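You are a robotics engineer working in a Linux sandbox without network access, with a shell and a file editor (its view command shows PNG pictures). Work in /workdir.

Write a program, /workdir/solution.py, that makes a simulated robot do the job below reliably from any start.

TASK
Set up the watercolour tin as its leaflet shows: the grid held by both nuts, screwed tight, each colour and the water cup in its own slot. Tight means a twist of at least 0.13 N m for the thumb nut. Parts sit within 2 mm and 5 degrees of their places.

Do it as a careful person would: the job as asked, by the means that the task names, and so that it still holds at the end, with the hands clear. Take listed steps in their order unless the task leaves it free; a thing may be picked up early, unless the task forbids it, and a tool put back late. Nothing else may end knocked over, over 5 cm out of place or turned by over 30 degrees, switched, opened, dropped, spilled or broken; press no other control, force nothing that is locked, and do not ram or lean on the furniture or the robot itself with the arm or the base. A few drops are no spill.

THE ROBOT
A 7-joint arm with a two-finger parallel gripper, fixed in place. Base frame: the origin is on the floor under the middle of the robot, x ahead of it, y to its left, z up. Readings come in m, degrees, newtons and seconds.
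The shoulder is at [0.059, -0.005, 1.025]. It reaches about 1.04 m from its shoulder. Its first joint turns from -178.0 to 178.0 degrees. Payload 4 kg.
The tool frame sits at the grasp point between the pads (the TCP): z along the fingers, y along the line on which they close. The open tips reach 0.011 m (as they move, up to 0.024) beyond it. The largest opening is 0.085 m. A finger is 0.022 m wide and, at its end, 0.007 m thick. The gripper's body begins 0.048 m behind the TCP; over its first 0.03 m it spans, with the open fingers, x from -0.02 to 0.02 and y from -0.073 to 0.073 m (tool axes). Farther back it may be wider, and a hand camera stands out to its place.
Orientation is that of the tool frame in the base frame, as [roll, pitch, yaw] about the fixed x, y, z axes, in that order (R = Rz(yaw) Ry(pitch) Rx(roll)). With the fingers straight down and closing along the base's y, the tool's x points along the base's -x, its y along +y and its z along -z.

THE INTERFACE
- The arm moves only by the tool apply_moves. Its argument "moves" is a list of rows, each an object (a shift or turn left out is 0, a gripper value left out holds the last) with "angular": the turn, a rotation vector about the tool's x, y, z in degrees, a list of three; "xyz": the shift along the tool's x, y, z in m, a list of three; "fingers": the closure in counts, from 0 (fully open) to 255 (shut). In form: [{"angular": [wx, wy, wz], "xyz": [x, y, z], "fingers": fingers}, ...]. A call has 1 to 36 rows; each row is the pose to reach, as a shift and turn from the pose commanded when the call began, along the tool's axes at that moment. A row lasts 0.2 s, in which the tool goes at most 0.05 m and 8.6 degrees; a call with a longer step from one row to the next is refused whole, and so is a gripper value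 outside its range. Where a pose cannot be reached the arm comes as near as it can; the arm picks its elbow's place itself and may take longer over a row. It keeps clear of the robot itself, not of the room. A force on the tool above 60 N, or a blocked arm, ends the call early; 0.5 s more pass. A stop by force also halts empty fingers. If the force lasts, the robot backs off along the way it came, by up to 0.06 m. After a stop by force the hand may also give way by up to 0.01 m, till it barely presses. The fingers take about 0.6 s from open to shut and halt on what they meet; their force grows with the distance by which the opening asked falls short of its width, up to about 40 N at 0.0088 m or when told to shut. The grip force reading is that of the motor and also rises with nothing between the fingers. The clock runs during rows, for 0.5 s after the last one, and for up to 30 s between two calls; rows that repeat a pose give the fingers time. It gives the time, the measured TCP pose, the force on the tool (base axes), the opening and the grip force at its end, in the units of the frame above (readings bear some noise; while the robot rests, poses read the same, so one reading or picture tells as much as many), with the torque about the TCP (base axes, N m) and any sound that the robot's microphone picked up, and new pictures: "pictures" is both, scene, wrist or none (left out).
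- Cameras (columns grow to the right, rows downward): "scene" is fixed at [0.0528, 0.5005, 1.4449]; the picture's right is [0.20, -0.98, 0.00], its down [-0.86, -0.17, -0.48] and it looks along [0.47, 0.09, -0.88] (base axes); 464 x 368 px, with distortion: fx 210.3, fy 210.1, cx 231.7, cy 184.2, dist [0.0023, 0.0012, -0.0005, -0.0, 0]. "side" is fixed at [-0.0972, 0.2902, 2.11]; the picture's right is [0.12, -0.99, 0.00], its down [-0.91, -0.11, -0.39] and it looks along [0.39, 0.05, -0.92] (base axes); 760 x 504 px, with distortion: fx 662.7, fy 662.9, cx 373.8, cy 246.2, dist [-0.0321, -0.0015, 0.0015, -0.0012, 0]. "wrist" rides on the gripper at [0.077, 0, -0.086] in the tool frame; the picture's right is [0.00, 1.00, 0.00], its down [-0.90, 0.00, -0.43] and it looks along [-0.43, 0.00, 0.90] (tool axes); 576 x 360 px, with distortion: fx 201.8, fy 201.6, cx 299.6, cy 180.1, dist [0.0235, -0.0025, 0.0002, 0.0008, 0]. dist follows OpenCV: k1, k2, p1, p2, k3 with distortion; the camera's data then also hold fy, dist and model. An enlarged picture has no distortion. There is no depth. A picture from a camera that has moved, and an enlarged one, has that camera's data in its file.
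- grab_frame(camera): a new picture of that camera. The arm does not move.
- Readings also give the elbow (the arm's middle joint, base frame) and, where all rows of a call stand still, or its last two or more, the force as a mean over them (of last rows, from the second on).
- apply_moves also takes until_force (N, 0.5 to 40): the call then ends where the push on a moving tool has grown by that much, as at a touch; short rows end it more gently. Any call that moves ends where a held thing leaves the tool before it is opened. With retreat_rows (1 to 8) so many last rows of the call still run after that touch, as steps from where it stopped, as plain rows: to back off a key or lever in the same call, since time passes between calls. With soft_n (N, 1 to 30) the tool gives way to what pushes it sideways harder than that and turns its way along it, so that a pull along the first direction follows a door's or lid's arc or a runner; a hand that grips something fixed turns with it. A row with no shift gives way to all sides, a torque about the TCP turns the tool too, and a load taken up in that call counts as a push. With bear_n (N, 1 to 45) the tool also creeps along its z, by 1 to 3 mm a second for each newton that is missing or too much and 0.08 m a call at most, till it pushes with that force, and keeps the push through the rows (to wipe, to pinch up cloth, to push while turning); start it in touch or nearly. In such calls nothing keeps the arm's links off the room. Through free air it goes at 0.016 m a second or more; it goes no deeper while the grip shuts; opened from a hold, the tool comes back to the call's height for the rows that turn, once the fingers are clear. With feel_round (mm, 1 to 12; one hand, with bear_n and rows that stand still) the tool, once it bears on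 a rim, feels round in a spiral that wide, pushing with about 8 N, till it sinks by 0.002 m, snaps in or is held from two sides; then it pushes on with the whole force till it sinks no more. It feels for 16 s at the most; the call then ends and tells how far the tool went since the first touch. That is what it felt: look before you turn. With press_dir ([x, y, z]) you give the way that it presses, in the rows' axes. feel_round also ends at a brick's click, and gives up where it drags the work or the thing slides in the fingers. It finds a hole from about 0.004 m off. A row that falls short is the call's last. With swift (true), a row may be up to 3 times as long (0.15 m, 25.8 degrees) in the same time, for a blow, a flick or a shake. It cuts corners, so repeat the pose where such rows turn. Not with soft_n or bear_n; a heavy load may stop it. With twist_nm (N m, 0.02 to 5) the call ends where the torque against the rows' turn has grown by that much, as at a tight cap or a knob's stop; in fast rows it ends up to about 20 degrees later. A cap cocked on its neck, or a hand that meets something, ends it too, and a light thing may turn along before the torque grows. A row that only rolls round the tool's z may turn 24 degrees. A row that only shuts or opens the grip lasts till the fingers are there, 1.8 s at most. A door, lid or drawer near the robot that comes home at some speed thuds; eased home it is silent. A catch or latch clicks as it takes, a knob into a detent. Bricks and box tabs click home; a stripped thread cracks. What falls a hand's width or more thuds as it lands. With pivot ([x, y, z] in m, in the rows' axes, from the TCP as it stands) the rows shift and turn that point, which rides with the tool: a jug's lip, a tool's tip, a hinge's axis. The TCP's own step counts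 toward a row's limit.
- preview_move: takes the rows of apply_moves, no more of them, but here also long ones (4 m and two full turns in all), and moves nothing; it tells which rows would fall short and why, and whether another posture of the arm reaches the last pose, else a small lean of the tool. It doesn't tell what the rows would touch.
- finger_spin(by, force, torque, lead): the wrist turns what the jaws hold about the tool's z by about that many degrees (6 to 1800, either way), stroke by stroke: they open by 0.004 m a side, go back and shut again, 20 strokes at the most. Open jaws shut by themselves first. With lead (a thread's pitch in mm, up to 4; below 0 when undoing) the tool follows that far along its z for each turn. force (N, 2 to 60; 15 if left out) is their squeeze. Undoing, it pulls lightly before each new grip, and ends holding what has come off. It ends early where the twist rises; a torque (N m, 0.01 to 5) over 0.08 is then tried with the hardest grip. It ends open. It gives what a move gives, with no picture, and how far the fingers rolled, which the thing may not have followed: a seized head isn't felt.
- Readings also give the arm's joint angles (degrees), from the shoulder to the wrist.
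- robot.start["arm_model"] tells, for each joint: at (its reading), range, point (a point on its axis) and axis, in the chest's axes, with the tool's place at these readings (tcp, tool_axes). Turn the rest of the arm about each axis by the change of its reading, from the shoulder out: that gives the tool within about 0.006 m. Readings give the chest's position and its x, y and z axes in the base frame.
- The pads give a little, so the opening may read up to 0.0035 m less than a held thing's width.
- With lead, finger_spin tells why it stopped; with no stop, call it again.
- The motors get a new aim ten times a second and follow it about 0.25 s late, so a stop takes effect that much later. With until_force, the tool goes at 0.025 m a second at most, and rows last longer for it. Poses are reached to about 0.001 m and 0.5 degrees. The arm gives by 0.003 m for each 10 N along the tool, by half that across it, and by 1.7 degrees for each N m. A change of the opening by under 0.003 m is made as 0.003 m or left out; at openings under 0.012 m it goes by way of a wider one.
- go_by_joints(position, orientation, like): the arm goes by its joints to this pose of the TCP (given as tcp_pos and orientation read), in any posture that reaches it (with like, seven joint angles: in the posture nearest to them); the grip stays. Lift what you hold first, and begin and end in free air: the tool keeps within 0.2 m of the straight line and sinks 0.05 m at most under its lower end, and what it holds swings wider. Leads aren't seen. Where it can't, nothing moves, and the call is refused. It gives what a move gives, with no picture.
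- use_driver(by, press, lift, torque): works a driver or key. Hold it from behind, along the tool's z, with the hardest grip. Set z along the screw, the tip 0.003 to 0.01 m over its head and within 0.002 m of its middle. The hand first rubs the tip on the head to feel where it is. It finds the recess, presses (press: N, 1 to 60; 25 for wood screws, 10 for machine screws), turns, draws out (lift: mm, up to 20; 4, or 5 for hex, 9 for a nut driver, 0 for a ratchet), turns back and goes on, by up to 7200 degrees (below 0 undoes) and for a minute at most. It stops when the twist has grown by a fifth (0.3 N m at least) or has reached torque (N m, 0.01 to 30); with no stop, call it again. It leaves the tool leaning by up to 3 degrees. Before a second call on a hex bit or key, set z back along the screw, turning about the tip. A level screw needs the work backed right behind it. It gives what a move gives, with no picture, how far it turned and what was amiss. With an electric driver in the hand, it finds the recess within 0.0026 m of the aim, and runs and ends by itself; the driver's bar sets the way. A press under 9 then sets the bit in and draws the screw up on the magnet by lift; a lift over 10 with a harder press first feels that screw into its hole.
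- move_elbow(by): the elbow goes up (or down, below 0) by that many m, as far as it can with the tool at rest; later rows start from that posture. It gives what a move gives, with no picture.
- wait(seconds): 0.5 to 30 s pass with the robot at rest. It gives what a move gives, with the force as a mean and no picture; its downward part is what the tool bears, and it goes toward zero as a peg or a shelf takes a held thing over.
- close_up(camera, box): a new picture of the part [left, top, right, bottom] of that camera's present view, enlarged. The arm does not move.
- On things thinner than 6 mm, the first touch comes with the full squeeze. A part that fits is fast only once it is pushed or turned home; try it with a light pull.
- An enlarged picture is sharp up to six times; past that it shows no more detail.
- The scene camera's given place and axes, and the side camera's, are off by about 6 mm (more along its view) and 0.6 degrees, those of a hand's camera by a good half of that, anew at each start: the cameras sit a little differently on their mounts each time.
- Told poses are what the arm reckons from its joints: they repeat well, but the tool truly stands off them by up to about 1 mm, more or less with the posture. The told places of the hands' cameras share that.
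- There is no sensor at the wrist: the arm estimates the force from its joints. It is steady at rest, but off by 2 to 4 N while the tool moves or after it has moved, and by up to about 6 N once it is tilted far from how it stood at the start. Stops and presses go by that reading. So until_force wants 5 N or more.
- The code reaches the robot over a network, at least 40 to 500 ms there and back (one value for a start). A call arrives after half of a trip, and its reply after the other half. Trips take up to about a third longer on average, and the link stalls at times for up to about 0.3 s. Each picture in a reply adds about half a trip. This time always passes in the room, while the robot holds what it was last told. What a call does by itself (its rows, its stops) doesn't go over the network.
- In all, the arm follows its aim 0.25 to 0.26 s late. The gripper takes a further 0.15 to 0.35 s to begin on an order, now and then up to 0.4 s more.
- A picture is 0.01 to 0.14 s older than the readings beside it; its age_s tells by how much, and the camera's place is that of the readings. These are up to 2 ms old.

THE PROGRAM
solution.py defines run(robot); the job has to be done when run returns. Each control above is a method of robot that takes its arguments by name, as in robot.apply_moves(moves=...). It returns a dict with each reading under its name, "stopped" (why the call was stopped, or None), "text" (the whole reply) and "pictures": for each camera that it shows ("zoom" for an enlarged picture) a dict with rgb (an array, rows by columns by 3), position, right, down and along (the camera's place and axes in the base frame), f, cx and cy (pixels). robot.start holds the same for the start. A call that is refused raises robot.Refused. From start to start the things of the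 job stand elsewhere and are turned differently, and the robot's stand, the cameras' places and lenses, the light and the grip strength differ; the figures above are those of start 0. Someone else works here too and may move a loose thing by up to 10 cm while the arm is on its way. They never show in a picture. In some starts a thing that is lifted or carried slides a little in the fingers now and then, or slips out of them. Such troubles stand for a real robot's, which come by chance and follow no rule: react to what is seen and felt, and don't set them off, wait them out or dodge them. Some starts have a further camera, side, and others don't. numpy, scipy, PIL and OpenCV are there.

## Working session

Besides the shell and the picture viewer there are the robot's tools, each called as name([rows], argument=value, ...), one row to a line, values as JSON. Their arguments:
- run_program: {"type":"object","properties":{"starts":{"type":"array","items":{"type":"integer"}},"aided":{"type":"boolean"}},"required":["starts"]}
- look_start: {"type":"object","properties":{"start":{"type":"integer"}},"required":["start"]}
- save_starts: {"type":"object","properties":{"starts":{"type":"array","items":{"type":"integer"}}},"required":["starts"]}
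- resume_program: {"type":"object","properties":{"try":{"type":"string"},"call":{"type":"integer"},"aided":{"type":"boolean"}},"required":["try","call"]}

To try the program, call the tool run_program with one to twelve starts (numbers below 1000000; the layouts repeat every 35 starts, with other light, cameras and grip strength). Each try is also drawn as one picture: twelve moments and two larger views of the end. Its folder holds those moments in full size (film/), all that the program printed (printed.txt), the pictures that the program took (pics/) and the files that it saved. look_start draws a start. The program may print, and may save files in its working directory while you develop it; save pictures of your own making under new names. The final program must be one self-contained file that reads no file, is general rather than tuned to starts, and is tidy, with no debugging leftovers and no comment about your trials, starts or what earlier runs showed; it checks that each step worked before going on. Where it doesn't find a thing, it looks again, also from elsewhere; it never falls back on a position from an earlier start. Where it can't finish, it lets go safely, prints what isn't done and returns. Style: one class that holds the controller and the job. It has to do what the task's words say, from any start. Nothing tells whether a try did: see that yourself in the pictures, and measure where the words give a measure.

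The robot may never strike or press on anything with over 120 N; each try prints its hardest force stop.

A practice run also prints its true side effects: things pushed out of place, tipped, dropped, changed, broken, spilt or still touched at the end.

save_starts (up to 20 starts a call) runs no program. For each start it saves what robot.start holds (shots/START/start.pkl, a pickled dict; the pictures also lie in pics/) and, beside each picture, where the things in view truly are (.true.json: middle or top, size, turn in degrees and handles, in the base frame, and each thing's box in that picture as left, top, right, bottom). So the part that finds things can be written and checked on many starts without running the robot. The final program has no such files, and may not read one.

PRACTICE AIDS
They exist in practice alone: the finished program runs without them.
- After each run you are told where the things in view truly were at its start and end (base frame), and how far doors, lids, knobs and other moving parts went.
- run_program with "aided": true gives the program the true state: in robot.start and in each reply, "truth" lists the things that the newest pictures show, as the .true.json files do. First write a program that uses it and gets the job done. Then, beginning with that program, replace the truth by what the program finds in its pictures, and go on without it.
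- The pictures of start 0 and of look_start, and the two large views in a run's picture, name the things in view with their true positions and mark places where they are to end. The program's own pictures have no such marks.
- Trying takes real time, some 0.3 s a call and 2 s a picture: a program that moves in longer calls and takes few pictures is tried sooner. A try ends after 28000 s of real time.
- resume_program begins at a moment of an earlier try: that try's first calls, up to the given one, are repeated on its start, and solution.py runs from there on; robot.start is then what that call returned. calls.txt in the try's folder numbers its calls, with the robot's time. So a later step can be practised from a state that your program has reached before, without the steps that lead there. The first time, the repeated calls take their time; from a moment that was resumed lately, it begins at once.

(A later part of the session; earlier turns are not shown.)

View /workdir/view/m1.png

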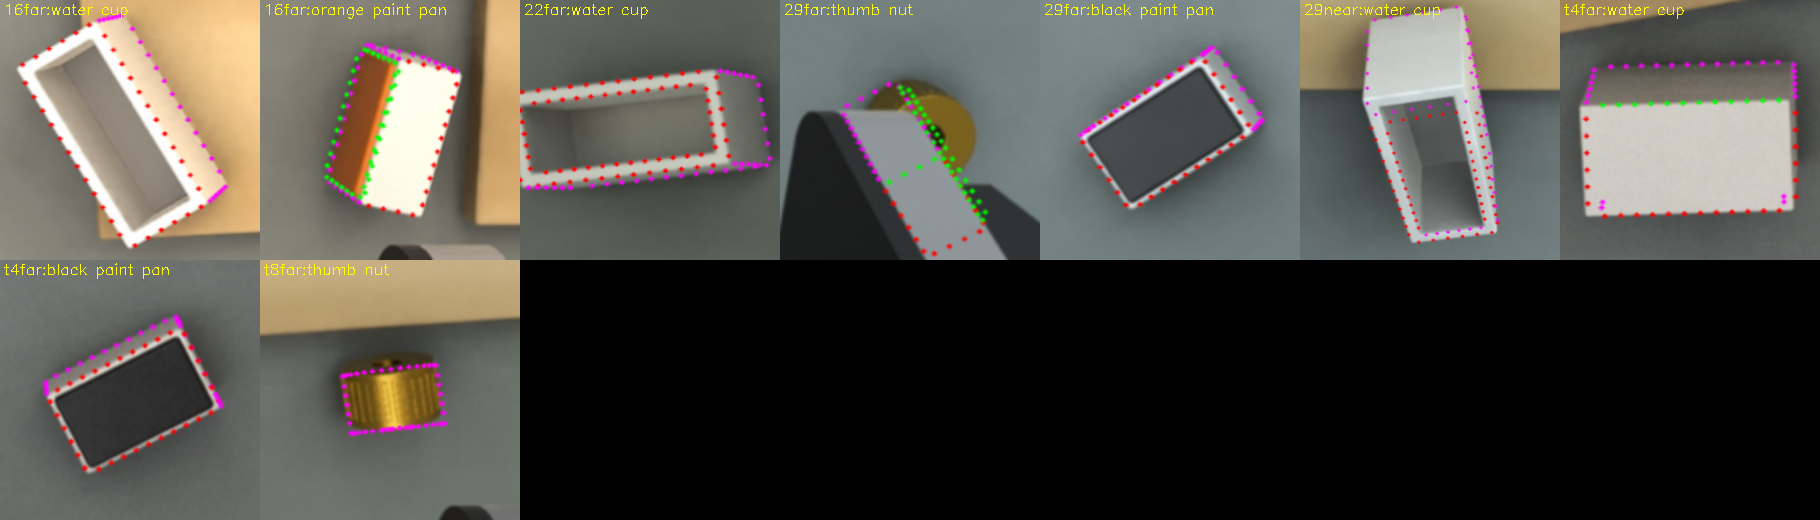

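```bash
cd /workdir; ls; ls src tools dev runs; cat src/a_geom.py src/b_shapes.py
```

```text
dev
pics
runs
shots
solution.py
src
start0
tools
view
dev:
base.py
e1.py
e2.py
e3.py

runs:
002_start1
004_start0
005_start1
005_start1003
005_start29
005_start37
005_start60
005_start8
006_start0
007_start6
008_start16
008_start20
008_start22
008_start29
008_start4
008_start8

src:
a_geom.py
b_shapes.py
c_fit.py
d_find.py

tools:
dims.py
dims2.py
lay.py
lib.py
mont.py
rect.py
summ.py
tfind.py
import itertools
from types import SimpleNamespace as Rec

import cv2
import numpy as np
from scipy.spatial.transform import Rotation

X, Y, Z = np.eye(3)


# ---------------------------------------------------------------- poses (4 x 4, metres, degrees)

def shift(x=0.0, y=0.0, z=0.0):
    pose = np.eye(4)
    pose[:3, 3] = x, y, z
    return pose


def turn(axis, degrees=1.0):
    pose = np.eye(4)
    pose[:3, :3] = cv2.Rodrigues(np.radians(np.asarray(axis, float) * degrees))[0]
    return pose


def placed(pose, point):
    """The orientation of pose, at another point."""
    pose = pose.copy()
    pose[:3, 3] = point
    return pose


def nudged(pose, change):
    """Pose shifted by change[:3] (mm) and turned about its own origin by change[3:] (degrees), in base axes."""
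    return placed(turn(change[3:]) @ pose, pose[:3, 3] + np.asarray(change[:3]) / 1000)


def inverse(pose):
    return placed(np.pad(pose[:3, :3].T, (0, 1)) + np.diag([0, 0, 0, 1.0]), -pose[:3, :3].T @ pose[:3, 3])


def mapped(pose, points):
    return np.asarray(points) @ pose[:3, :3].T + pose[:3, 3]


def unit(v):
    return v / (np.linalg.norm(v, axis=-1, keepdims=True) + 1e-12)


def rotation_vector(pose):
    return Rotation.from_matrix(pose[:3, :3]).as_rotvec(degrees=True)


def angle_between(a, b):
    return np.degrees(np.arccos(np.clip(unit(a) @ unit(b), -1, 1)))


def heading(v):
    return np.degrees(np.arctan2(v[1], v[0]))


def wrapped(degrees):
    return (degrees + 180) % 360 - 180


def aligning(a, b):
    """The smallest turn that takes direction a to direction b."""
    return turn(unit(np.cross(a, b)), angle_between(a, b))


def pointing_down(yaw, pitch=0.0):
    """Tool orientation with the camera towards yaw; a positive pitch swings the fingers that way, too."""
    return turn(Z, yaw) @ turn(X, 180) @ turn(Y, pitch)


def block(pose, size):
    return Rec(pose=pose, back=inverse(pose), half=np.asarray(size) / 2)


def distance_to(solid, points):
    """Signed distance from points to a block."""
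    excess = np.abs(mapped(solid.back, points)) - solid.half
    return np.linalg.norm(np.maximum(excess, 0), axis=-1) + np.minimum(excess.max(-1), 0)


def hidden_by(solid, eye, points):
    """Which of the points a block hides from the eye."""
    start = mapped(solid.back, eye)
    ray = mapped(solid.back, points) - start + 1e-12
    a, b = (-solid.half - start) / ray, (solid.half - start) / ray
    enter, leave = np.minimum(a, b).max(-1), np.maximum(a, b).min(-1)
    return (enter < leave) & (enter < 1) & (leave > 0)


# ---------------------------------------------------------------- edge models
# A model is a table with a row per edge point: place, normals of the two faces that meet there, kind, tone.
# Tone tells whether the thing is lighter (1) or darker (-1) than what lies behind it, 0 if that varies.

CONVEX, CONCAVE, OUTLINE = 0, 1, 2


def edge_rows(points, first, second, kind, tone):
    points = np.asarray(points, float)
    columns = [points, first, second, [kind], [tone]]
    return np.hstack([np.broadcast_to(c, (len(points), np.shape(c)[-1])) for c in columns])


def rectangle_edges(centre, size, count, face=Z, wall=1, kind=CONVEX, tone=0):
    """A level rectangle where a face meets walls that look outward (wall 1) or inward (-1)."""
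    rows = []
    for (out, along), sign in itertools.product(((0, 1), (1, 0)), (1, -1)):
        steps = np.linspace(-0.42, 0.42, count[along])[:, None] * size[along] * np.eye(3)[along]
        normal = sign * np.eye(3)[out]
        rows.append(edge_rows(np.add(centre, normal * size[out] / 2 + steps), face, wall * normal, kind, tone))
    return np.vstack(rows)


def box_edges(centre, size, count, kind=CONVEX, tone=0):
    rows = [rectangle_edges(centre + s * Z * size[2] / 2, size, count, s * Z, 1, kind, tone) for s in (1, -1)]
    for a, b in itertools.product((1, -1), repeat=2):
        steps = np.linspace(-0.38, 0.38, count[2])[:, None] * size[2] * Z
        rows.append(edge_rows(centre + steps + (a * size[0] / 2, b * size[1] / 2, 0), a * X, b * Y, kind, tone))
    return np.vstack(rows)


def spokes(count, phase=0.0):
    angles = 2 * np.pi * (np.arange(count) + phase) / count
    return np.c_[np.cos(angles), np.sin(angles), np.zeros(count)]


def circle_edges(centre, diameter, count, face=Z, wall=1, kind=CONVEX, tone=0):
    return edge_rows(centre + spokes(count) * diameter / 2, face, wall * spokes(count), kind, tone)


def barrel_edges(centre, diameter, heights, tone=0):
    return np.vstack([edge_rows(centre + spokes(48) * diameter / 2 + h * Z, spokes(48, -0.5), spokes(48, 0.5),
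                                OUTLINE, tone) for h in heights])


# ---------------------------------------------------------------- the kit
# Tin and grid: origin under their middle, x to the right and y away from the robot. Small parts: origin in the middle.

FLOOR, RIM, STUD_TOP, STUD_X = 0.006, 0.016, 0.018, 0.108
PLATE, RIB_TOP, RIB_X = 0.006, 0.022, 0.0575
BOARD = 0.009
ROWS = ((0.035, ("yellow", "orange", "red", "pink", "purple")), (-0.035, ("blue", "teal", "green", "brown", "black")))
SLOTS = {colour: (0.034 * (k - 2), y) for y, colours in ROWS for k, colour in enumerate(colours)}


def tin_model():
    outer, inner = (0.28, 0.15), (0.274, 0.144)
    edges = [rectangle_edges(RIM * Z, outer, (40, 24), Z, 1, OUTLINE, -1),
             rectangle_edges(0 * Z, outer, (40, 24), -Z, 1, OUTLINE, -1),
             rectangle_edges(RIM * Z, inner, (40, 24), Z, -1, OUTLINE, -1),
             rectangle_edges(FLOOR * Z, inner, (40, 24), Z, -1, CONCAVE, 1)]
    for stud in (STUD_X * X, -STUD_X * X):
        edges += [circle_edges(stud + STUD_TOP * Z, 0.0059, 16, Z, 1, OUTLINE, -1),
                  barrel_edges(stud, 0.0059, np.linspace(0.009, 0.016, 4), -1)]
    return Rec(name="tin", edges=np.vstack(edges), solids=[], size=np.array([*outer, RIM]))


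def grid_model():
    edges = [rectangle_edges(PLATE * Z, (0.25, 0.122), (40, 20), tone=1),
             rectangle_edges(PLATE * Z, (0.0513, 0.0233), (10, 5), wall=-1, tone=1)]
    edges += [rectangle_edges((x, y, PLATE), (0.0233, 0.0373), (5, 8), wall=-1, tone=1) for x, y in SLOTS.values()]
    edges += [circle_edges((s * STUD_X, 0, PLATE), 0.0075, 12, wall=-1, tone=1) for s in (1, -1)]
    ribs = [block(shift(s * RIB_X, 0, RIB_TOP / 2), (0.034, 0.004, RIB_TOP)) for s in (1, -1)]
    return Rec(name="grid", edges=np.vstack(edges), solids=ribs, size=np.array([0.25, 0.122, PLATE]))


def pan_model():
    body, centre = np.array([0.022, 0.0361, 0.0147]), -0.00115 * Z
    shell = box_edges(centre, body, (6, 10, 4), tone=1)
    paint = box_edges(0.007 * Z, (0.0192, 0.0334, 0.0016), (6, 10, 1), OUTLINE, -1)
    return Rec(name="pan", edges=np.vstack([shell, paint]), solids=[block(shift(*centre), body - 2e-4)],
               size=np.array([0.022, 0.036, 0.017]), outline=box_edges(centre, body, (4, 6, 3), tone=1))


def cup_model():
    size = np.array([0.05, 0.022, 0.028])
    edges = [box_edges(0 * Z, size, (12, 6, 6), tone=1), rectangle_edges(0.014 * Z, (0.0443, 0.0163), (12, 6), wall=-1, tone=1)]
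    return Rec(name="cup", edges=np.vstack(edges), solids=[block(shift(z=-0.002), size - (2e-4, 2e-4, 0.0042))],
               size=size, outline=box_edges(0 * Z, size, (7, 4, 4), tone=1))


def nut_model():
    rims = [circle_edges(s * 0.007 * Z, 0.0218, 32, s * Z) for s in (1, -1)]
    bores = [circle_edges(s * 0.007 * Z, 0.0071, 14, s * Z, -1) for s in (1, -1)]
    edges = np.vstack(rims + bores + [barrel_edges(0 * Z, 0.0218, np.linspace(-0.0045, 0.0045, 5))])
    return Rec(name="nut", edges=edges, solids=[block(shift(), (0.015, 0.015, 0.0136))],
               size=np.array([0.022, 0.022, 0.014]), outline=np.vstack(rims)[::2])


def leaflet_model():
    """The printed face of the tent card; origin in the middle of its foot."""
    face = rectangle_edges(0.14 * Y, (0.42, 0.28), (40, 30), tone=1)
    lean = turn(X, 70)
    face[:, :9] = np.hstack([mapped(lean, face[:, k:k + 3]) for k in (0, 3, 6)])
    return Rec(name="leaflet", edges=face, solids=[], slab=lean @ shift(0, 0.14, -0.02))


TIN, GRID, PAN, CUP, NUT, LEAFLET = tin_model(), grid_model(), pan_model(), cup_model(), nut_model(), leaflet_model()


def corners(model):
    if model is NUT:
        return np.vstack([spokes(16) * 0.011 + s * 0.007 * Z for s in (1, -1)])
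    return np.array(list(itertools.product((-0.5, 0.5), repeat=3))) * model.size


def lowest(model, pose):
    return mapped(pose, corners(model))[:, 2].min()
```

```bash
cd /workdir; cat src/c_fit.py src/d_find.py; cat tools/lib.py tools/tfind.py
```

```text
# ---------------------------------------------------------------- fitting models to pictures

def pixels(view, points):
    """Where points given in the camera's axes show in the picture."""
    return points[..., :2] / np.maximum(points[..., 2:], 1e-3) * view.f + view.centre


def in_picture(view, uv, margin=2):
    size = np.array(view.rgb.shape[1::-1])
    return np.all((uv >= margin) & (uv <= size - 1 - margin), axis=-1)


def sampled(image, uv):
    return cv2.remap(image, uv.astype(np.float32), None, cv2.INTER_LINEAR, borderMode=cv2.BORDER_REPLICATE)


def visible_edges(view, model, pose, blockers=()):
    """The model's edge points that a view shows: body points, pixels, picture normals and contrast signs."""
    rows, eye = model.edges, mapped(inverse(pose), view.pose[:3, 3])
    sight = unit(eye - rows[:, :3])
    first, second = (sight * rows[:, 3:6]).sum(1), (sight * rows[:, 6:9]).sum(1)
    both, one = (first > 0) & (second > 0), (first > 0) != (second > 0)
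    keep = np.choose(rows[:, 9].astype(int), [both | one, both, one])
    for solid in model.solids:
        keep &= ~hidden_by(solid, eye, rows[:, :3])
    for solid in blockers:
        keep &= ~hidden_by(solid, view.pose[:3, 3], mapped(pose, rows[:, :3]))
    to_camera = inverse(view.pose) @ pose
    local = mapped(to_camera, rows[:, :3])
    uv = pixels(view, local)
    keep &= in_picture(view, uv) & (local[:, 2] > 0.02)
    rows, uv, both, first = rows[keep], uv[keep], both[keep], first[keep]
    points, n1, n2, tone = rows[:, :3], rows[:, 3:6], rows[:, 6:9], rows[:, 10]
    along = unit(pixels(view, mapped(to_camera, points + 1e-3 * unit(np.cross(n1, n2)))) - uv)
    normal = along[:, ::-1] * (1, -1)
    inward = np.where(both[:, None], (n1 - n2) * np.where(rows[:, 9:10] == CONCAVE, -1, 1), -n1 - n2)
    normal *= np.sign(((pixels(view, mapped(to_camera, points + 1e-4 * inward)) - uv) * normal).sum(1))[:, None]
    up1, up2 = n1 @ pose[2, :3], n2 @ pose[2, :3]
    crease = np.where((np.abs(up1 - up2) > 0.5) & (tone != 0), np.sign(up1 - up2), 0)
    outline = np.where((tone > 0) & (np.where(first > 0, up1, up2) < 0.7), 0, tone)
    return points, uv, normal, np.where(both, crease, outline)


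def nearest_edges(view, uv, normal, sign, reach):
    """Offset along the normal (pixels) and strength (0 to 1) of the best picture edge within reach."""
    if not len(uv):
        return np.zeros(0), np.zeros(0)
    step = max(0.5, reach / 14)
    offsets = step * np.arange(-np.ceil(reach / step) - 2, np.ceil(reach / step) + 3)
    line = uv[:, None] + offsets[None, :, None] * normal[:, None]
    across = normal[:, None, ::-1] * (1, -1)
    profile = sum(sampled(view.levels, line + k * across) for k in (-1.5, 0, 1.5)) / 3
    slope = (profile[:, 2:] - profile[:, :-2]) / min(2 * step, 2.5) / (profile.mean((1, 2), keepdims=True) + 25)
    response = np.where(sign[:, None] != 0, sign[:, None] * slope[..., 3], np.linalg.norm(slope[..., :3], axis=2) / 1.5)
    left, middle, right = response[:, :-2], response[:, 1:-1], response[:, 2:]
    offsets = offsets[2:-2]
    strength = np.where((middle >= left) & (middle > right) & (middle > 0), middle / (np.abs(middle) + 0.03), 0)
    best = np.argmax(strength * np.exp(-0.5 * (offsets / reach) ** 2), axis=1)
    left, middle, right, strength = (a[np.arange(len(uv)), best] for a in (left, middle, right, strength))
    return offsets[best] + step * np.clip(0.5 * (right - left) / (2 * middle - left - right + 1e-9), -1, 1), strength


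def adjust(scene, spread, reaches):
    """Least-squares values for which the edges of scene(values) lie on the edges in its pictures.

    scene gives a list of (view, model, pose, blockers); spread is how far each value may be from zero;
    reaches are the distances (mm) within which edges are sought, round by round."""
    spread = np.asarray(spread, float)
    values = np.zeros(len(spread))
    for reach in reaches:
        pairs = []
        for view, model, pose, blockers in scene(values):
            points, uv, normal, sign = visible_edges(view, model, pose, blockers)
            span = max(1.5, reach * pixels_per_mm(view, pose[:3, 3]))
            offset, strength = nearest_edges(view, uv, normal, sign, span)
            pairs.append((points, uv + offset[:, None] * normal, normal, strength, np.full(len(uv), span / 3)))

        def residuals(at):
            return np.concatenate([((pixels(view, mapped(inverse(view.pose) @ pose, p[0])) - p[1]) * p[2]).sum(1)
                                   for (view, _, pose, _), p in zip(scene(at), pairs)])

        strength, scale = (np.concatenate([p[k] for p in pairs]) for k in (3, 4))
        error = residuals(values)
        slopes = np.stack([(residuals(values + 0.01 * e) - error) / 0.01 for e in np.eye(len(values))], axis=1)
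        change = np.zeros(len(values))
        for _ in range(4):
            weight = (strength / scale) ** 2 / (1 + ((error + slopes @ change) / scale) ** 2) ** 2
            change = -np.linalg.solve(slopes.T @ (weight[:, None] * slopes) + np.diag(spread ** -2),
                                      slopes.T @ (weight * error) + values / spread ** 2)
        values = values + change
    return values


def pixels_per_mm(view, point):
    return view.f / max(mapped(inverse(view.pose), point)[2], 0.05) / 1000


def agreement(view, model, pose, blockers=()):
    """How well the picture bears out the model's edges at a pose (0 to 1), and how many it shows."""
    _, uv, normal, sign = visible_edges(view, model, pose, blockers)
    span = max(1.3, 0.5 * pixels_per_mm(view, pose[:3, 3]))
    offset, strength = nearest_edges(view, uv, normal, sign, span)
    return np.sum(np.clip(2 * strength - 0.3, 0, 1) * np.exp(-(offset / span) ** 2)) / max(len(uv), 20), len(uv)


FREE = (8, 8, 8, 15, 15, 15)
LEVEL = (8, 8, 8, 0.01, 0.01, 8)


def refined(view, model, pose, reaches, blockers=(), spread=FREE):
    values = adjust(lambda v: [(view, model, nudged(pose, v), blockers)], spread, reaches)
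    return nudged(pose, values)


def view_of(picture, mount=np.eye(4)):
    """A picture without distortion, with its camera's pose and the levels (colours, whiteness) that edges are sought in."""
    rgb, centre = np.ascontiguousarray(picture["rgb"]), np.array([picture["cx"], picture["cy"]])
    if "dist" in picture:
        lens = np.array([[picture["f"], 0, centre[0]], [0, picture["fy"], centre[1]], [0, 0, 1]])
        ideal = np.array([[picture["f"], 0, centre[0]], [0, picture["f"], centre[1]], [0, 0, 1]])
        rgb = cv2.undistort(rgb, lens, np.asarray(picture["dist"], float), None, ideal)
    pose = shift(*picture["position"])
    pose[:3, :3] = Rotation.from_matrix(np.c_[picture["right"], picture["down"], picture["along"]]).as_matrix()
    smooth = cv2.GaussianBlur(rgb.astype(np.float32), (0, 0), 0.7)
    levels = np.dstack([smooth, smooth.min(2)])
    return Rec(rgb=smooth, levels=levels, f=picture["f"], centre=centre, pose=pose @ mount)


# ---------------------------------------------------------------- recognising small parts

def shown_at(view, points):
    return pixels(view, mapped(inverse(view.pose), points))


def ground_point(view, uv, height):
    """Where the rays through pixels meet a level plane."""
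    flat = (np.asarray(uv, float) - view.centre) / view.f
    ray = np.concatenate([flat, np.ones_like(flat[..., :1])], axis=-1) @ view.pose[:3, :3].T
    return view.pose[:3, 3] + ray * (height - view.pose[2, 3]) / np.minimum(ray[..., 2:], -0.05)


def resting_turns(model):
    """Orientations in which a part may lie: on any face, flat or propped on an edge."""
    props = [turn(axis, angle) for axis in spokes(8) for angle in (15, 30)]
    if model is NUT:
        return np.array([np.eye(4)] + [turn(axis, angle) for axis in spokes(20) for angle in (18, 36, 55, 72, 90)])
    faces = [np.eye(4)] + props + [p @ face for face in (turn(X, 90), turn(Y, 90)) for p in [np.eye(4)] + props[::4]]
    return np.array([turn(Z, yaw) @ face for yaw in range(0, 180, 10) for face in faces])


def edge_maps(view, point):
    """Blurred edge strength around a point for eight directions, at 0.75 mm a pixel, as a small view."""
    zoom = 1 / (0.75 * pixels_per_mm(view, point))
    corner = shown_at(view, point) * zoom - 80
    source = cv2.GaussianBlur(view.rgb, (0, 0), 0.5 / zoom) if zoom < 0.8 else view.rgb
    patch = cv2.warpAffine(source, np.c_[zoom * np.eye(2), -corner], (160, 160), borderMode=cv2.BORDER_REPLICATE)
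    level = cv2.blur(patch.mean(2), (9, 9)) + 25
    gx, gy = (cv2.Scharr(patch, -1, *order) / 16 for order in ((1, 0), (0, 1)))
    maps = np.array([np.linalg.norm(gx * c + gy * s, axis=2) / level for c, s, _ in spokes(16)[:8]])
    maps = np.maximum(maps - np.roll(maps, 4, axis=0), 0)
    maps = [cv2.GaussianBlur(cv2.dilate(m / (m + 0.15), np.ones((2, 2))), (0, 0), 0.9) for m in maps]
    return Rec(maps=np.array(maps), f=view.f * zoom, centre=view.centre * zoom - corner)


def rough_poses(view, model, point, ground, count=10):
    """The likeliest poses of a part that shows near point and rests at about the height ground."""
    small, turns, rows = edge_maps(view, point), resting_turns(model), model.outline
    heights = ground - (turns[:, 2, :3] @ corners(model).T).min(1)
    centres = np.array([ground_point(view, shown_at(view, point), h) for h in heights])
    to_camera = view.pose[:3, :3].T @ turns[:, :3, :3]
    points, n1, n2 = (np.einsum("hij,nj->hni", to_camera, rows[:, k:k + 3]) for k in (0, 3, 6))
    points += mapped(inverse(view.pose), centres)[:, None]
    facing = [np.clip(-(unit(points) * n).sum(2) * 5, 0, 1) for n in (n1, n2)]
    weight = np.maximum(*facing) - 0.4 * np.minimum(*facing)
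    uv = pixels(small, points)
    along = pixels(small, points + 1e-3 * np.cross(n1, n2)) - uv
    weight *= np.linalg.norm(along, axis=2)
    bins = np.rint(np.arctan2(along[..., 0], -along[..., 1]) * 8 / np.pi).astype(int) % 8
    cells = np.clip(np.rint(uv).astype(int), 18, 141)
    offsets = np.array(list(itertools.product(range(-18, 19, 2), repeat=2)))
    index = (bins * 160 + cells[..., 1]) * 160 + cells[..., 0]
    flat, steps = small.maps.ravel(), offsets[:, 1] * 160 + offsets[:, 0]
    scores = np.array([w @ flat[i[:, None] + steps] / w.sum() for w, i in zip(weight, index)])
    poses = []
    for k in np.argsort(-scores.max(1))[:count]:
        moved = shown_at(view, centres[k]) + offsets[scores[k].argmax()] * view.f / small.f
        poses.append(placed(turns[k], ground_point(view, moved, heights[k])))
    return poses


def face_colours(view, pose, points, normals, blockers=()):
    """Colours of the surface points that the view shows."""
    points, normals = mapped(pose, points), np.broadcast_to(normals, np.shape(points)) @ pose[:3, :3].T
    uv = shown_at(view, points)
    keep = in_picture(view, uv) & ((unit(view.pose[:3, 3] - points) * normals).sum(1) > 0.15)
    for solid in blockers:
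        keep &= ~hidden_by(solid, view.pose[:3, 3], points)
    return sampled(view.rgb, uv[keep][None])[0] if keep.any() else np.zeros((0, 3))


def face_points(size, axis, sign):
    points = np.array(list(itertools.product((-0.33, -0.11, 0.11, 0.33), repeat=2)))
    return np.insert(points, axis, sign * 0.5, axis=1) * size


def saturation(rgb):
    return 1 - rgb.min(-1) / (rgb.max(-1) + 1e-6)


def looks_right(view, model, pose, blockers=()):
    """Share of the visible surface that has the part's own colour: brass, or even white."""
    if model is NUT:
        ring = spokes(16)
        points = np.vstack([ring * 0.011, ring * 0.007 + 0.007 * Z, ring * 0.007 - 0.007 * Z])
        rgb = face_colours(view, pose, points, np.vstack([ring, ring * 0 + Z, ring * 0 - Z]), blockers)
        good = [(saturation(rgb) > 0.5) & (rgb[:, 0] > 0.92 * rgb[:, 1]) & (rgb[:, 1] > 0.45 * rgb[:, 0])]
    else:
        good = []
        for axis, sign in ((0, 1), (0, -1), (1, 1), (1, -1), (2, -1)):
            rgb = face_colours(view, pose, face_points(model.size - 0.002 * Z, axis, sign), sign * np.eye(3)[axis], blockers)
            if len(rgb):
                level = rgb.max(1) / np.median(rgb.max(1))
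                good.append((saturation(rgb / view.white) < 0.36) & (np.abs(level - 1) < 0.3) & (rgb.max(1) > 40))
    good = np.concatenate(good + [[True]])
    return good.mean()


def judged(view, model, pose, blockers=()):
    """A sighting of a part, with a score from 0 to 1."""
    score = agreement(view, model, pose, blockers)[0] * (0.3 + 0.7 * looks_right(view, model, pose, blockers))
    return Rec(model=model, pose=pose, score=score, paint=paint_of(view, pose, blockers) if model is PAN else None)


def polished(view, model, pose, blockers=()):
    """The best fit from a rough pose, which may have the part the wrong way up."""
    shell = Rec(edges=model.outline, solids=[])
    pose = refined(view, shell, pose, (2, 1.5, 1), blockers, (5, 5, 3, 12, 12, 12))
    flipped = pose @ turn(X, 180) @ shift(z=0.0023 if model is PAN else 0)
    return max((judged(view, model, refined(view, model, p, (1, 0.7, 0.5), blockers, (5, 5, 3, 10, 10, 10)), blockers)
                for p in ((pose,) if model is NUT else (pose, flipped))), key=lambda s: s.score)


def recognise(view, point, ground, models=(PAN, CUP, NUT), blockers=()):
    """The part that best explains the picture near a point."""
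    sightings = [polished(view, model, pose, blockers)
                 for model in models for pose in rough_poses(view, model, point, ground)]
    for sighting in sightings:
        sighting.score *= 1 - np.clip((abs(lowest(sighting.model, sighting.pose) - ground) - 0.012) / 0.03, 0, 1)
    best = max(sightings, key=lambda s: s.score)
    if best.model is NUT and best.pose[2, 2] < 0:
        best.pose = best.pose @ turn(X, 180)
    return best


def paint_of(view, pose, blockers=()):
    """Colour of a pan's paint against the white of its shell, and how much of the paint shows."""
    rgb = face_colours(view, pose, face_points((0.019, 0.033, 0.016), 2, 1), Z, blockers)
    share = 1.0
    if not len(rgb):
        rim = rectangle_edges(0.0071 * Z, (0.0192, 0.0334), (5, 8))
        rgb, share = face_colours(view, pose, rim[:, :3], rim[:, 6:9], list(blockers) + [block(pose @ shift(z=-0.00115), (0.022, 0.036, 0.0147))]), 0.3
    if len(rgb) < 3:
        return Rec(rgb=np.ones(3), share=0.0)
    return Rec(rgb=np.median(rgb, axis=0) / view.white, share=share)

import sys, glob, pickle, os
for _f in sorted(glob.glob('/workdir/src/[a-y]_*.py')): exec(compile(open(_f).read(),_f,'exec'))
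sys.path.insert(0,'/workdir/tools'); from mont import montage
def draw(view,items,scale=1):
    im=cv2.resize(np.clip(view.rgb,0,255).astype('u1')[...,::-1].copy(),None,fx=scale,fy=scale,interpolation=cv2.INTER_CUBIC)
    for model,pose,bl in items:
        p,uv,n,s=visible_edges(view,model,pose,bl)
        for (u,v),sg in zip(uv,s): cv2.circle(im,(int(((u+.5)*scale-.5)*16),int(((v+.5)*scale-.5)*16)),20,[(255,0,255),(0,0,255),(0,255,0)][int(sg)],-1,cv2.LINE_AA,4)
    return im
def tool_of(l):
    T=shift(*l['p']); T[:3,:3]=l['R']; return T
def thing(tr,name,k=0): return [t for t in tr if t['name']==name][k]
np.set_printoptions(precision=2,suppress=True,linewidth=200)
exec(open('/workdir/tools/lib.py').read())
import time
MO=pickle.load(open('view/mounts.pkl','rb')); rng=np.random.default_rng(0); ims=[];lab=[]
for d in sorted(glob.glob('runs/008*')):
    D=pickle.load(open(d+'/log.pkl','rb')); L=D['log']; tr=D['truth']
    w=view_of([l for l in L if l['tag']=='survey'][1]['pic']); t=thing(tr,'studio paint tin')
    white=np.median(sampled(w.rgb,shown_at(w,np.array(t['centre'])+rng.normal(0,.02,(50,3))*[1,1,0])[None])[0],0); print(d,white)
    for l in L:
        if l['tag'][:3] not in('far','nea'): continue
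        w=view_of(l['pic'],nudged(np.eye(4),MO[d])); w.white=white
        c=[t for t in tr if t['name']==l['tag'].split(':')[1]]; t=min(c,key=lambda t:np.linalg.norm(shown_at(w,np.array(t['centre']))-[288,179]))
        if not in_picture(w,shown_at(w,np.array(t['centre'])),60) or l['tag'][0]=='n' and np.linalg.norm(t['centre']-l['p'])>0.095: continue
        t0=time.time(); pt=np.array(t['centre'])+rng.uniform(-.007,.007,3)*[1,1,0]
        S=[recognise(w,pt,0.744,(m,)) for m in (PAN,CUP,NUT)]; s=max(S,key=lambda s:s.score)
        tilt=angle_between(s.pose[:3,2],Z); e=(s.pose[:3,3]-t['centre'])*1000
        bad=s.model.name!=t['name'][-3:] or abs(tilt-t['tilt'])>6 or s.score<.7 or sorted(x.score for x in S)[1]>s.score-.15
        if bad: print(d[-2:],l['tag'][:12],np.array([x.score for x in S]),'tilt %.0f/%d'%(tilt,t['tilt']),e,'%.1fs'%(time.time()-t0))
        if bad:
            im=draw(w,[(s.model,s.pose,[])]); u=shown_at(w,np.array(t['centre'])); r=int(32*pixels_per_mm(w,pt))
            ims.append(cv2.resize(cv2.getRectSubPix(im,(2*r,2*r),tuple(map(float,u))),(260,260))); lab.append(d[-2:]+l['tag'])
        ALL=globals().setdefault('ALL',[]); ALL.append((t['name'],l['tag'][0],s.score,*e,tilt-t['tilt'],s.paint))
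for k in 'fn':
  for n in ('pan','cup','nut'):
    a=np.array([x[2:7] for x in ALL if x[1]==k and x[0][-3:]==n]); print(k,n,len(a),np.median(a,0),a.std(0))
if ims: montage(ims[:21],7,'view/m1.png',lab)
```

```bash
cd /workdir; cat dev/base.py dev/e3.py; cat tools/dims.py
```

```text
import numpy as np, cv2, pickle, os, sys
from scipy.spatial.transform import Rotation as Rot
def Rz(a): return Rot.from_euler('z',a,degrees=True).as_matrix()
def Ry(a): return Rot.from_euler('y',a,degrees=True).as_matrix()
def Rx(a): return Rot.from_euler('x',a,degrees=True).as_matrix()
def down(yaw,pitch=0): return Rz(yaw)@Rx(180)@Ry(pitch)
def proj(p,X):
    d=np.array(X)-p['position']; z=d@p['along']
    return np.array([p['cx']+p['f']*(d@p['right'])/z, p['cy']+p['f']*(d@p['down'])/z])
class C:
    def __init__(s,robot):
        s.r=robot; s.log=[]; s.take(robot.start); s.wr=robot.start['pictures'].get('wrist')
    def take(s,r,tag=None):
        if 'tcp_pos' in r:
            s.last=r; s.p=np.array(r['tcp_pos']); s.R=Rot.from_euler('xyz',r['orientation'],degrees=True).as_matrix()
        return r
    def say(s,tag=''):
        r=s.last; print(tag,r['time_s'],r['tcp_pos'],r['orientation'],'F',r['ft_force'],'T',r['wrist_torque'],'gap',r['finger_gap'],r['gripper_force'],'q',r['joint angles'],r['stopped'])
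    def rows(s,p,R,step=0.035,ang=7,fingers=None,hold=1):
        d=s.R.T@(np.array(p)-s.p); w=Rot.from_matrix(s.R.T@R).as_rotvec(degrees=True)
        n=int(max(1,np.ceil(np.linalg.norm(d)/step),np.ceil(np.linalg.norm(w)/ang)))
        rows=[dict(xyz=(d*k/n).tolist(),angular=(w*k/n).tolist()) for k in list(range(1,n+1))+[n]*hold]
        if fingers is not None:
            for r in rows: r['fingers']=int(fingers)
        return rows
    def move(s,p,R=None,step=0.035,ang=7,fingers=None,hold=1,**kw):
        if R is None: R=s.R
        return s.take(s.r.apply_moves(moves=s.rows(p,R,step,ang,fingers,hold),**kw))
    def grip(s,f,n=4):
        return s.take(s.r.apply_moves(moves=[dict(fingers=int(f))]*n))
    def joints(s,p,R,like=None):
        kw={} if like is None else dict(like=like)
        return s.take(s.r.go_by_joints(position=list(map(float,p)),orientation=Rot.from_matrix(R).as_euler('xyz',degrees=True).tolist(),**kw))
    def frame(s,tag):
        r=s.r.grab_frame(camera='wrist'); s.wr=r['pictures']['wrist']; s.rec(tag,s.wr,r); return s.wr
    def rec(s,tag,pic,r):
        s.log.append(dict(tag=tag,pic=pic,p=s.p.copy(),R=s.R.copy(),last={k:v for k,v in s.last.items() if k!='pictures'},truth=r.get('truth')))
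    def zoom(s,tag,X,k):
        w=dict(s.wr); w['position']=s.p+s.R@[0.077,0,-0.086]; w['right']=s.R@[0,1,0]; w['down']=s.R@[-0.9027,0,-0.4303]; w['along']=s.R@[-0.4303,0,0.9027]
        u=proj(w,X); hw,hh=288/k,180/k
        u=np.clip(u,[hw,hh],[576-hw,360-hh])
        r=s.r.close_up(camera='wrist',box=[int(u[0]-hw),int(u[1]-hh),int(u[0]-hw)+int(2*hw),int(u[1]-hh)+int(2*hh)])
        s.rec(tag,r['pictures']['zoom'],r); return r['pictures']['zoom']
    def save(s):
        pickle.dump(s.log,open('log.pkl','wb'))
def thing(tr,name,k=0): return [t for t in tr if t['name']==name][k]
def run(robot):
    c=C(robot); tr=robot.start['truth']
    tin=thing(tr,'studio paint tin'); T=np.array(tin['centre']); ya=tin['yaw']; F=Rz(ya)
    az=np.degrees(np.arctan2(T[1],T[0]-0.06))
    c.move(c.p*[1,1,0]+[0,0,1.1])
    c.joints([0.06+0.4*np.cos(np.radians(az)),0.4*np.sin(np.radians(az)),1.1],down(az,20),like=[az,10,0,85,0,65,0])
    w=c.frame('first'); c.say('first')
    def campose(X,h,yaw,pitch):
        R=down(yaw,pitch); return np.array([X[0],X[1],0.74+h])-R@[0.0775,0,-0.086],R
    def zbox(tag,box):
        r=robot.close_up(camera='wrist',box=box); c.rec(tag,r['pictures']['zoom'],r)
    small=[t for t in tr if max(t['size'])<0.06]
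    xs=(-0.34,0.0,0.32)
    for x in xs:
        X=T+F@[x,-0.05,0]
        p,R=campose(X,0.40,ya+90,18); c.move(p,R,hold=2); c.say('st')
        c.frame('wide'); zbox('survey',[140,20,460,220])
        for t in small:
            u=(F.T@(np.array(t['centre'])-T))[0]
            if min(xs,key=lambda a:abs(a-u))==x and (t['tilt']>0 or 'pan' not in t['name'] or t['name'][:2] in ('bl','br','ye')): c.zoom('far:'+t['name'],np.array(t['centre']),6)
    # calibration views
    for dx,dy,h,yaw,pitch in ((0,0.0,0.24,ya+90,15),(0.08,-0.02,0.2,ya,0),(-0.08,-0.02,0.2,ya+180,0)):
        p,R=campose(T+F@[dx,dy,0],h,yaw,pitch); c.move(p,R,hold=3); c.say('cal')
        c.frame('calw'); zbox('cal',[110,20,490,258])
    c.grip(150); zbox('fing',[220,170,380,270])
    c.grip(0); zbox('fing',[180,160,420,310])
    for t in small:
        if t['tilt']>0 or 'pan' not in t['name'] or t['name'][:3] in ('bla','ora'):
            X=np.array(t['centre']); a=np.degrees(np.arctan2(X[1],X[0]-0.06)); r=np.hypot(X[0]-0.06,X[1])
            R=down(a+(60 if (F.T@(X-T))[0]>0 else -60)); 
            if r>0.68: R=Rot.from_rotvec(Rz(a)@[0,-20,0],degrees=True).as_matrix()@R
            c.move(X-R[:,2]*0.09,R,fingers=90,hold=2); c.zoom('near:'+t['name'],X,4.5)
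    pickle.dump(dict(log=c.log,truth=tr,start={k:v for k,v in robot.start.items()}),open('log.pkl','wb'))
exec(open('/workdir/tools/lib.py').read())
from scipy.optimize import least_squares
mm=1e-3
TD=dict(w=3,fl=6,sx=108,sd=6,hh=16,sh=18); GD=dict(t=6,px=34,py=35,sw=23.2,sl=37.2,cw=51.2,cl=23.2,hx=108,hd=7.6,rx=57.5,rl=34,rt=4,rh=22); FD=dict(xw=11,y0=0,th=6.5,tip=10,c=5.5,ln=37.5)
def tin(d):
    w,fl,sx,sd,hh,sh=(np.array(list(TD.values()))+d)*mm
    inner=(0.28-2*w,0.15-2*w)
    e=[rectangle_edges(hh*Z,(0.28,0.15),(20,12),Z,1,OUTLINE,-1),rectangle_edges(0*Z,(0.28,0.15),(20,12),-Z,1,OUTLINE,-1),
       rectangle_edges(hh*Z,inner,(20,12),Z,-1,OUTLINE,-1),rectangle_edges(fl*Z,inner,(20,12),Z,-1,CONCAVE,1)]
    for s in (1,-1): e+=[circle_edges(s*sx*X+sh*Z,sd,16,kind=OUTLINE,tone=-1),barrel_edges(s*sx*X,sd,np.linspace(0.005,0.013,4),-1),circle_edges(s*sx*X+fl*Z,sd,16,-Z,kind=OUTLINE,tone=-1)]
    return Rec(edges=np.vstack(e),solids=[])
def grid(d):
    t,px,py,sw,sl,cw,cl,hx,hd,rx,rl,rt,rh=(np.array(list(GD.values()))+d)*mm
    e=[rectangle_edges(t*Z,(0.25,0.122),(24,12),tone=1),rectangle_edges(0*Z,(0.25,0.122),(24,12),-Z,1,OUTLINE,0),rectangle_edges(t*Z,(cw,cl),(8,4),wall=-1,tone=1)]
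    for i in range(-2,3):
        for j in (1,-1): e.append(rectangle_edges((i*px,j*py,t),(sw,sl),(3,4),wall=-1,tone=1))
    sol=[]
    for s in (1,-1):
        e+=[circle_edges(s*hx*X+t*Z,hd,12,wall=-1,tone=1),rectangle_edges(s*rx*X+rh*Z,(rl,rt),(8,2),tone=1)]
        sol.append(block(shift(s*rx,0,rh/2),(rl-1e-4,rt-1e-4,rh-1e-4)))
    return Rec(edges=np.vstack(e),solids=sol)
def fing(d,gap):
    xw,y0,th,tip,c,ln=(np.array(list(FD.values()))+d)*mm
    z=tip+np.sqrt(0.057**2-(gap/2-c)**2)-np.sqrt(0.057**2-(0.0425-c)**2); e=[]
    for s in (1,-1):
        yi=s*(gap/2+y0)
        e+=[edge_rows([(xw,yi+s*u*th,z) for u in np.linspace(.3,.85,6)],X,Z,OUTLINE,-1),
            edge_rows([(u*xw,yi,z) for u in np.linspace(-.6,.6,8)],-s*Y,Z,OUTLINE,-1),
            edge_rows([(-xw,yi,z-u*ln) for u in np.linspace(.15,.85,12)],-s*Y,-X,OUTLINE,-1),
            edge_rows([(xw,yi+s*th,z-u) for u in np.linspace(.002,.007,4)],s*Y,X,OUTLINE,-1)]
    return Rec(edges=np.vstack(e),solids=[])
out=[];ims=[]
sets=[];MO={}
for d in sorted(glob.glob('runs/008*')):
    D=pickle.load(open(d+'/log.pkl','rb')); L=D['log']; tr=D['truth']
    A=[l for l in L if l['tag'] in('cal','survey')]
    sets.append((d,tr,A[1:],[A[0],A[5]],[l for l in L if l['tag']=='fing']))
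L=pickle.load(open('runs/006_start0/log.pkl','rb'))
sets.append(('006_start0',json_tr:=__import__('json').load(open('shots/0/pics/000_side.true.json'))['things'],[l for l in L if l['tag']=='tin' and 'dist' not in l['pic']],[l for l in L if l['tag']=='grid' and 'dist' not in l['pic']],[]))
for d,tr,VT,VG,VF in sets:
    t=thing(tr,'studio paint tin'); g=thing(tr,'pan grid')
    T0=shift(*t['centre'][:2],0.74)@turn(Z,t['yaw']); G0=shift(*g['centre'][:2],0.749)@turn(Z,g['yaw'])
    V=[(view_of(l['pic']),k,l) for k,S in enumerate((VT,VG,VF)) for l in S]
    def scene(v,dd=np.zeros(25)):
        M=nudged(np.eye(4),v[:6]); r=[]; mt,mg=tin(dd[:6]),grid(dd[6:19])
        for w,k,l in V:
            w=Rec(**{**vars(w),'pose':w.pose@M})
            if k==0: r.append((w,mt,nudged(T0,[*v[6:8],0,0,0,v[8]]),[]))
            if k==1: r.append((w,mg,nudged(G0,[*v[9:11],0,0,0,v[11]]),[]))
            if k==2: r.append((w,fing(dd[19:],l['last']['finger_gap']),tool_of(l),[]))
        return r
    v=adjust(scene,[5,5,5,1,1,1]+[5]*6,[5,4,3,2,2,1,1,1])
    x=np.r_[v,np.zeros(25)]; pri=np.ones(25)*0.05; pri[[0,1,4,5,6,18]]=100; pri[24]=10; pri[19]=3
    for it in range(3):
        prs=[]
        for w,m,P,b in scene(x[:12],x[12:]):
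            p,uv,n,s=visible_edges(w,m,P,b); idx=[np.flatnonzero((m.edges[:,:3]==q).all(1))[0] for q in p]
            o,st=nearest_edges(w,uv,n,s,6 if len(p)<70 and it==0 else 3 if it<2 else 2); prs.append((idx,uv+o[:,None]*n,n,st))
        def res(x):
            return np.concatenate([((pixels(w,mapped(inverse(w.pose)@P,m.edges[p[0],:3]))-p[1])*p[2]).sum(1)*p[3] for (w,m,P,b),p in zip(scene(x[:12],x[12:]),prs)]+[x[12:]*pri])
        r=least_squares(res,x,loss='soft_l1',f_scale=0.3,max_nfev=5); x=r.x
    print(d[-7:],'mount',x[:6],'tin',x[6:9],'grid',x[9:12],'med res',np.median(abs(r.fun)).round(3)); out.append(x[12:]+[*TD.values(),*GD.values(),*FD.values()])
    MO[d]=x[:6]
    if VF: ims+=[draw(w,[(m,P,b)]) for w,m,P,b in scene(x[:12],x[12:])][-2:]
out=np.array(out)
for k,n in enumerate([*TD,*GD,*FD]): print(n,out[:,k])
montage(ims[:4],2,'view/m1.png')
pickle.dump(MO,open('view/mounts.pkl','wb'))
```

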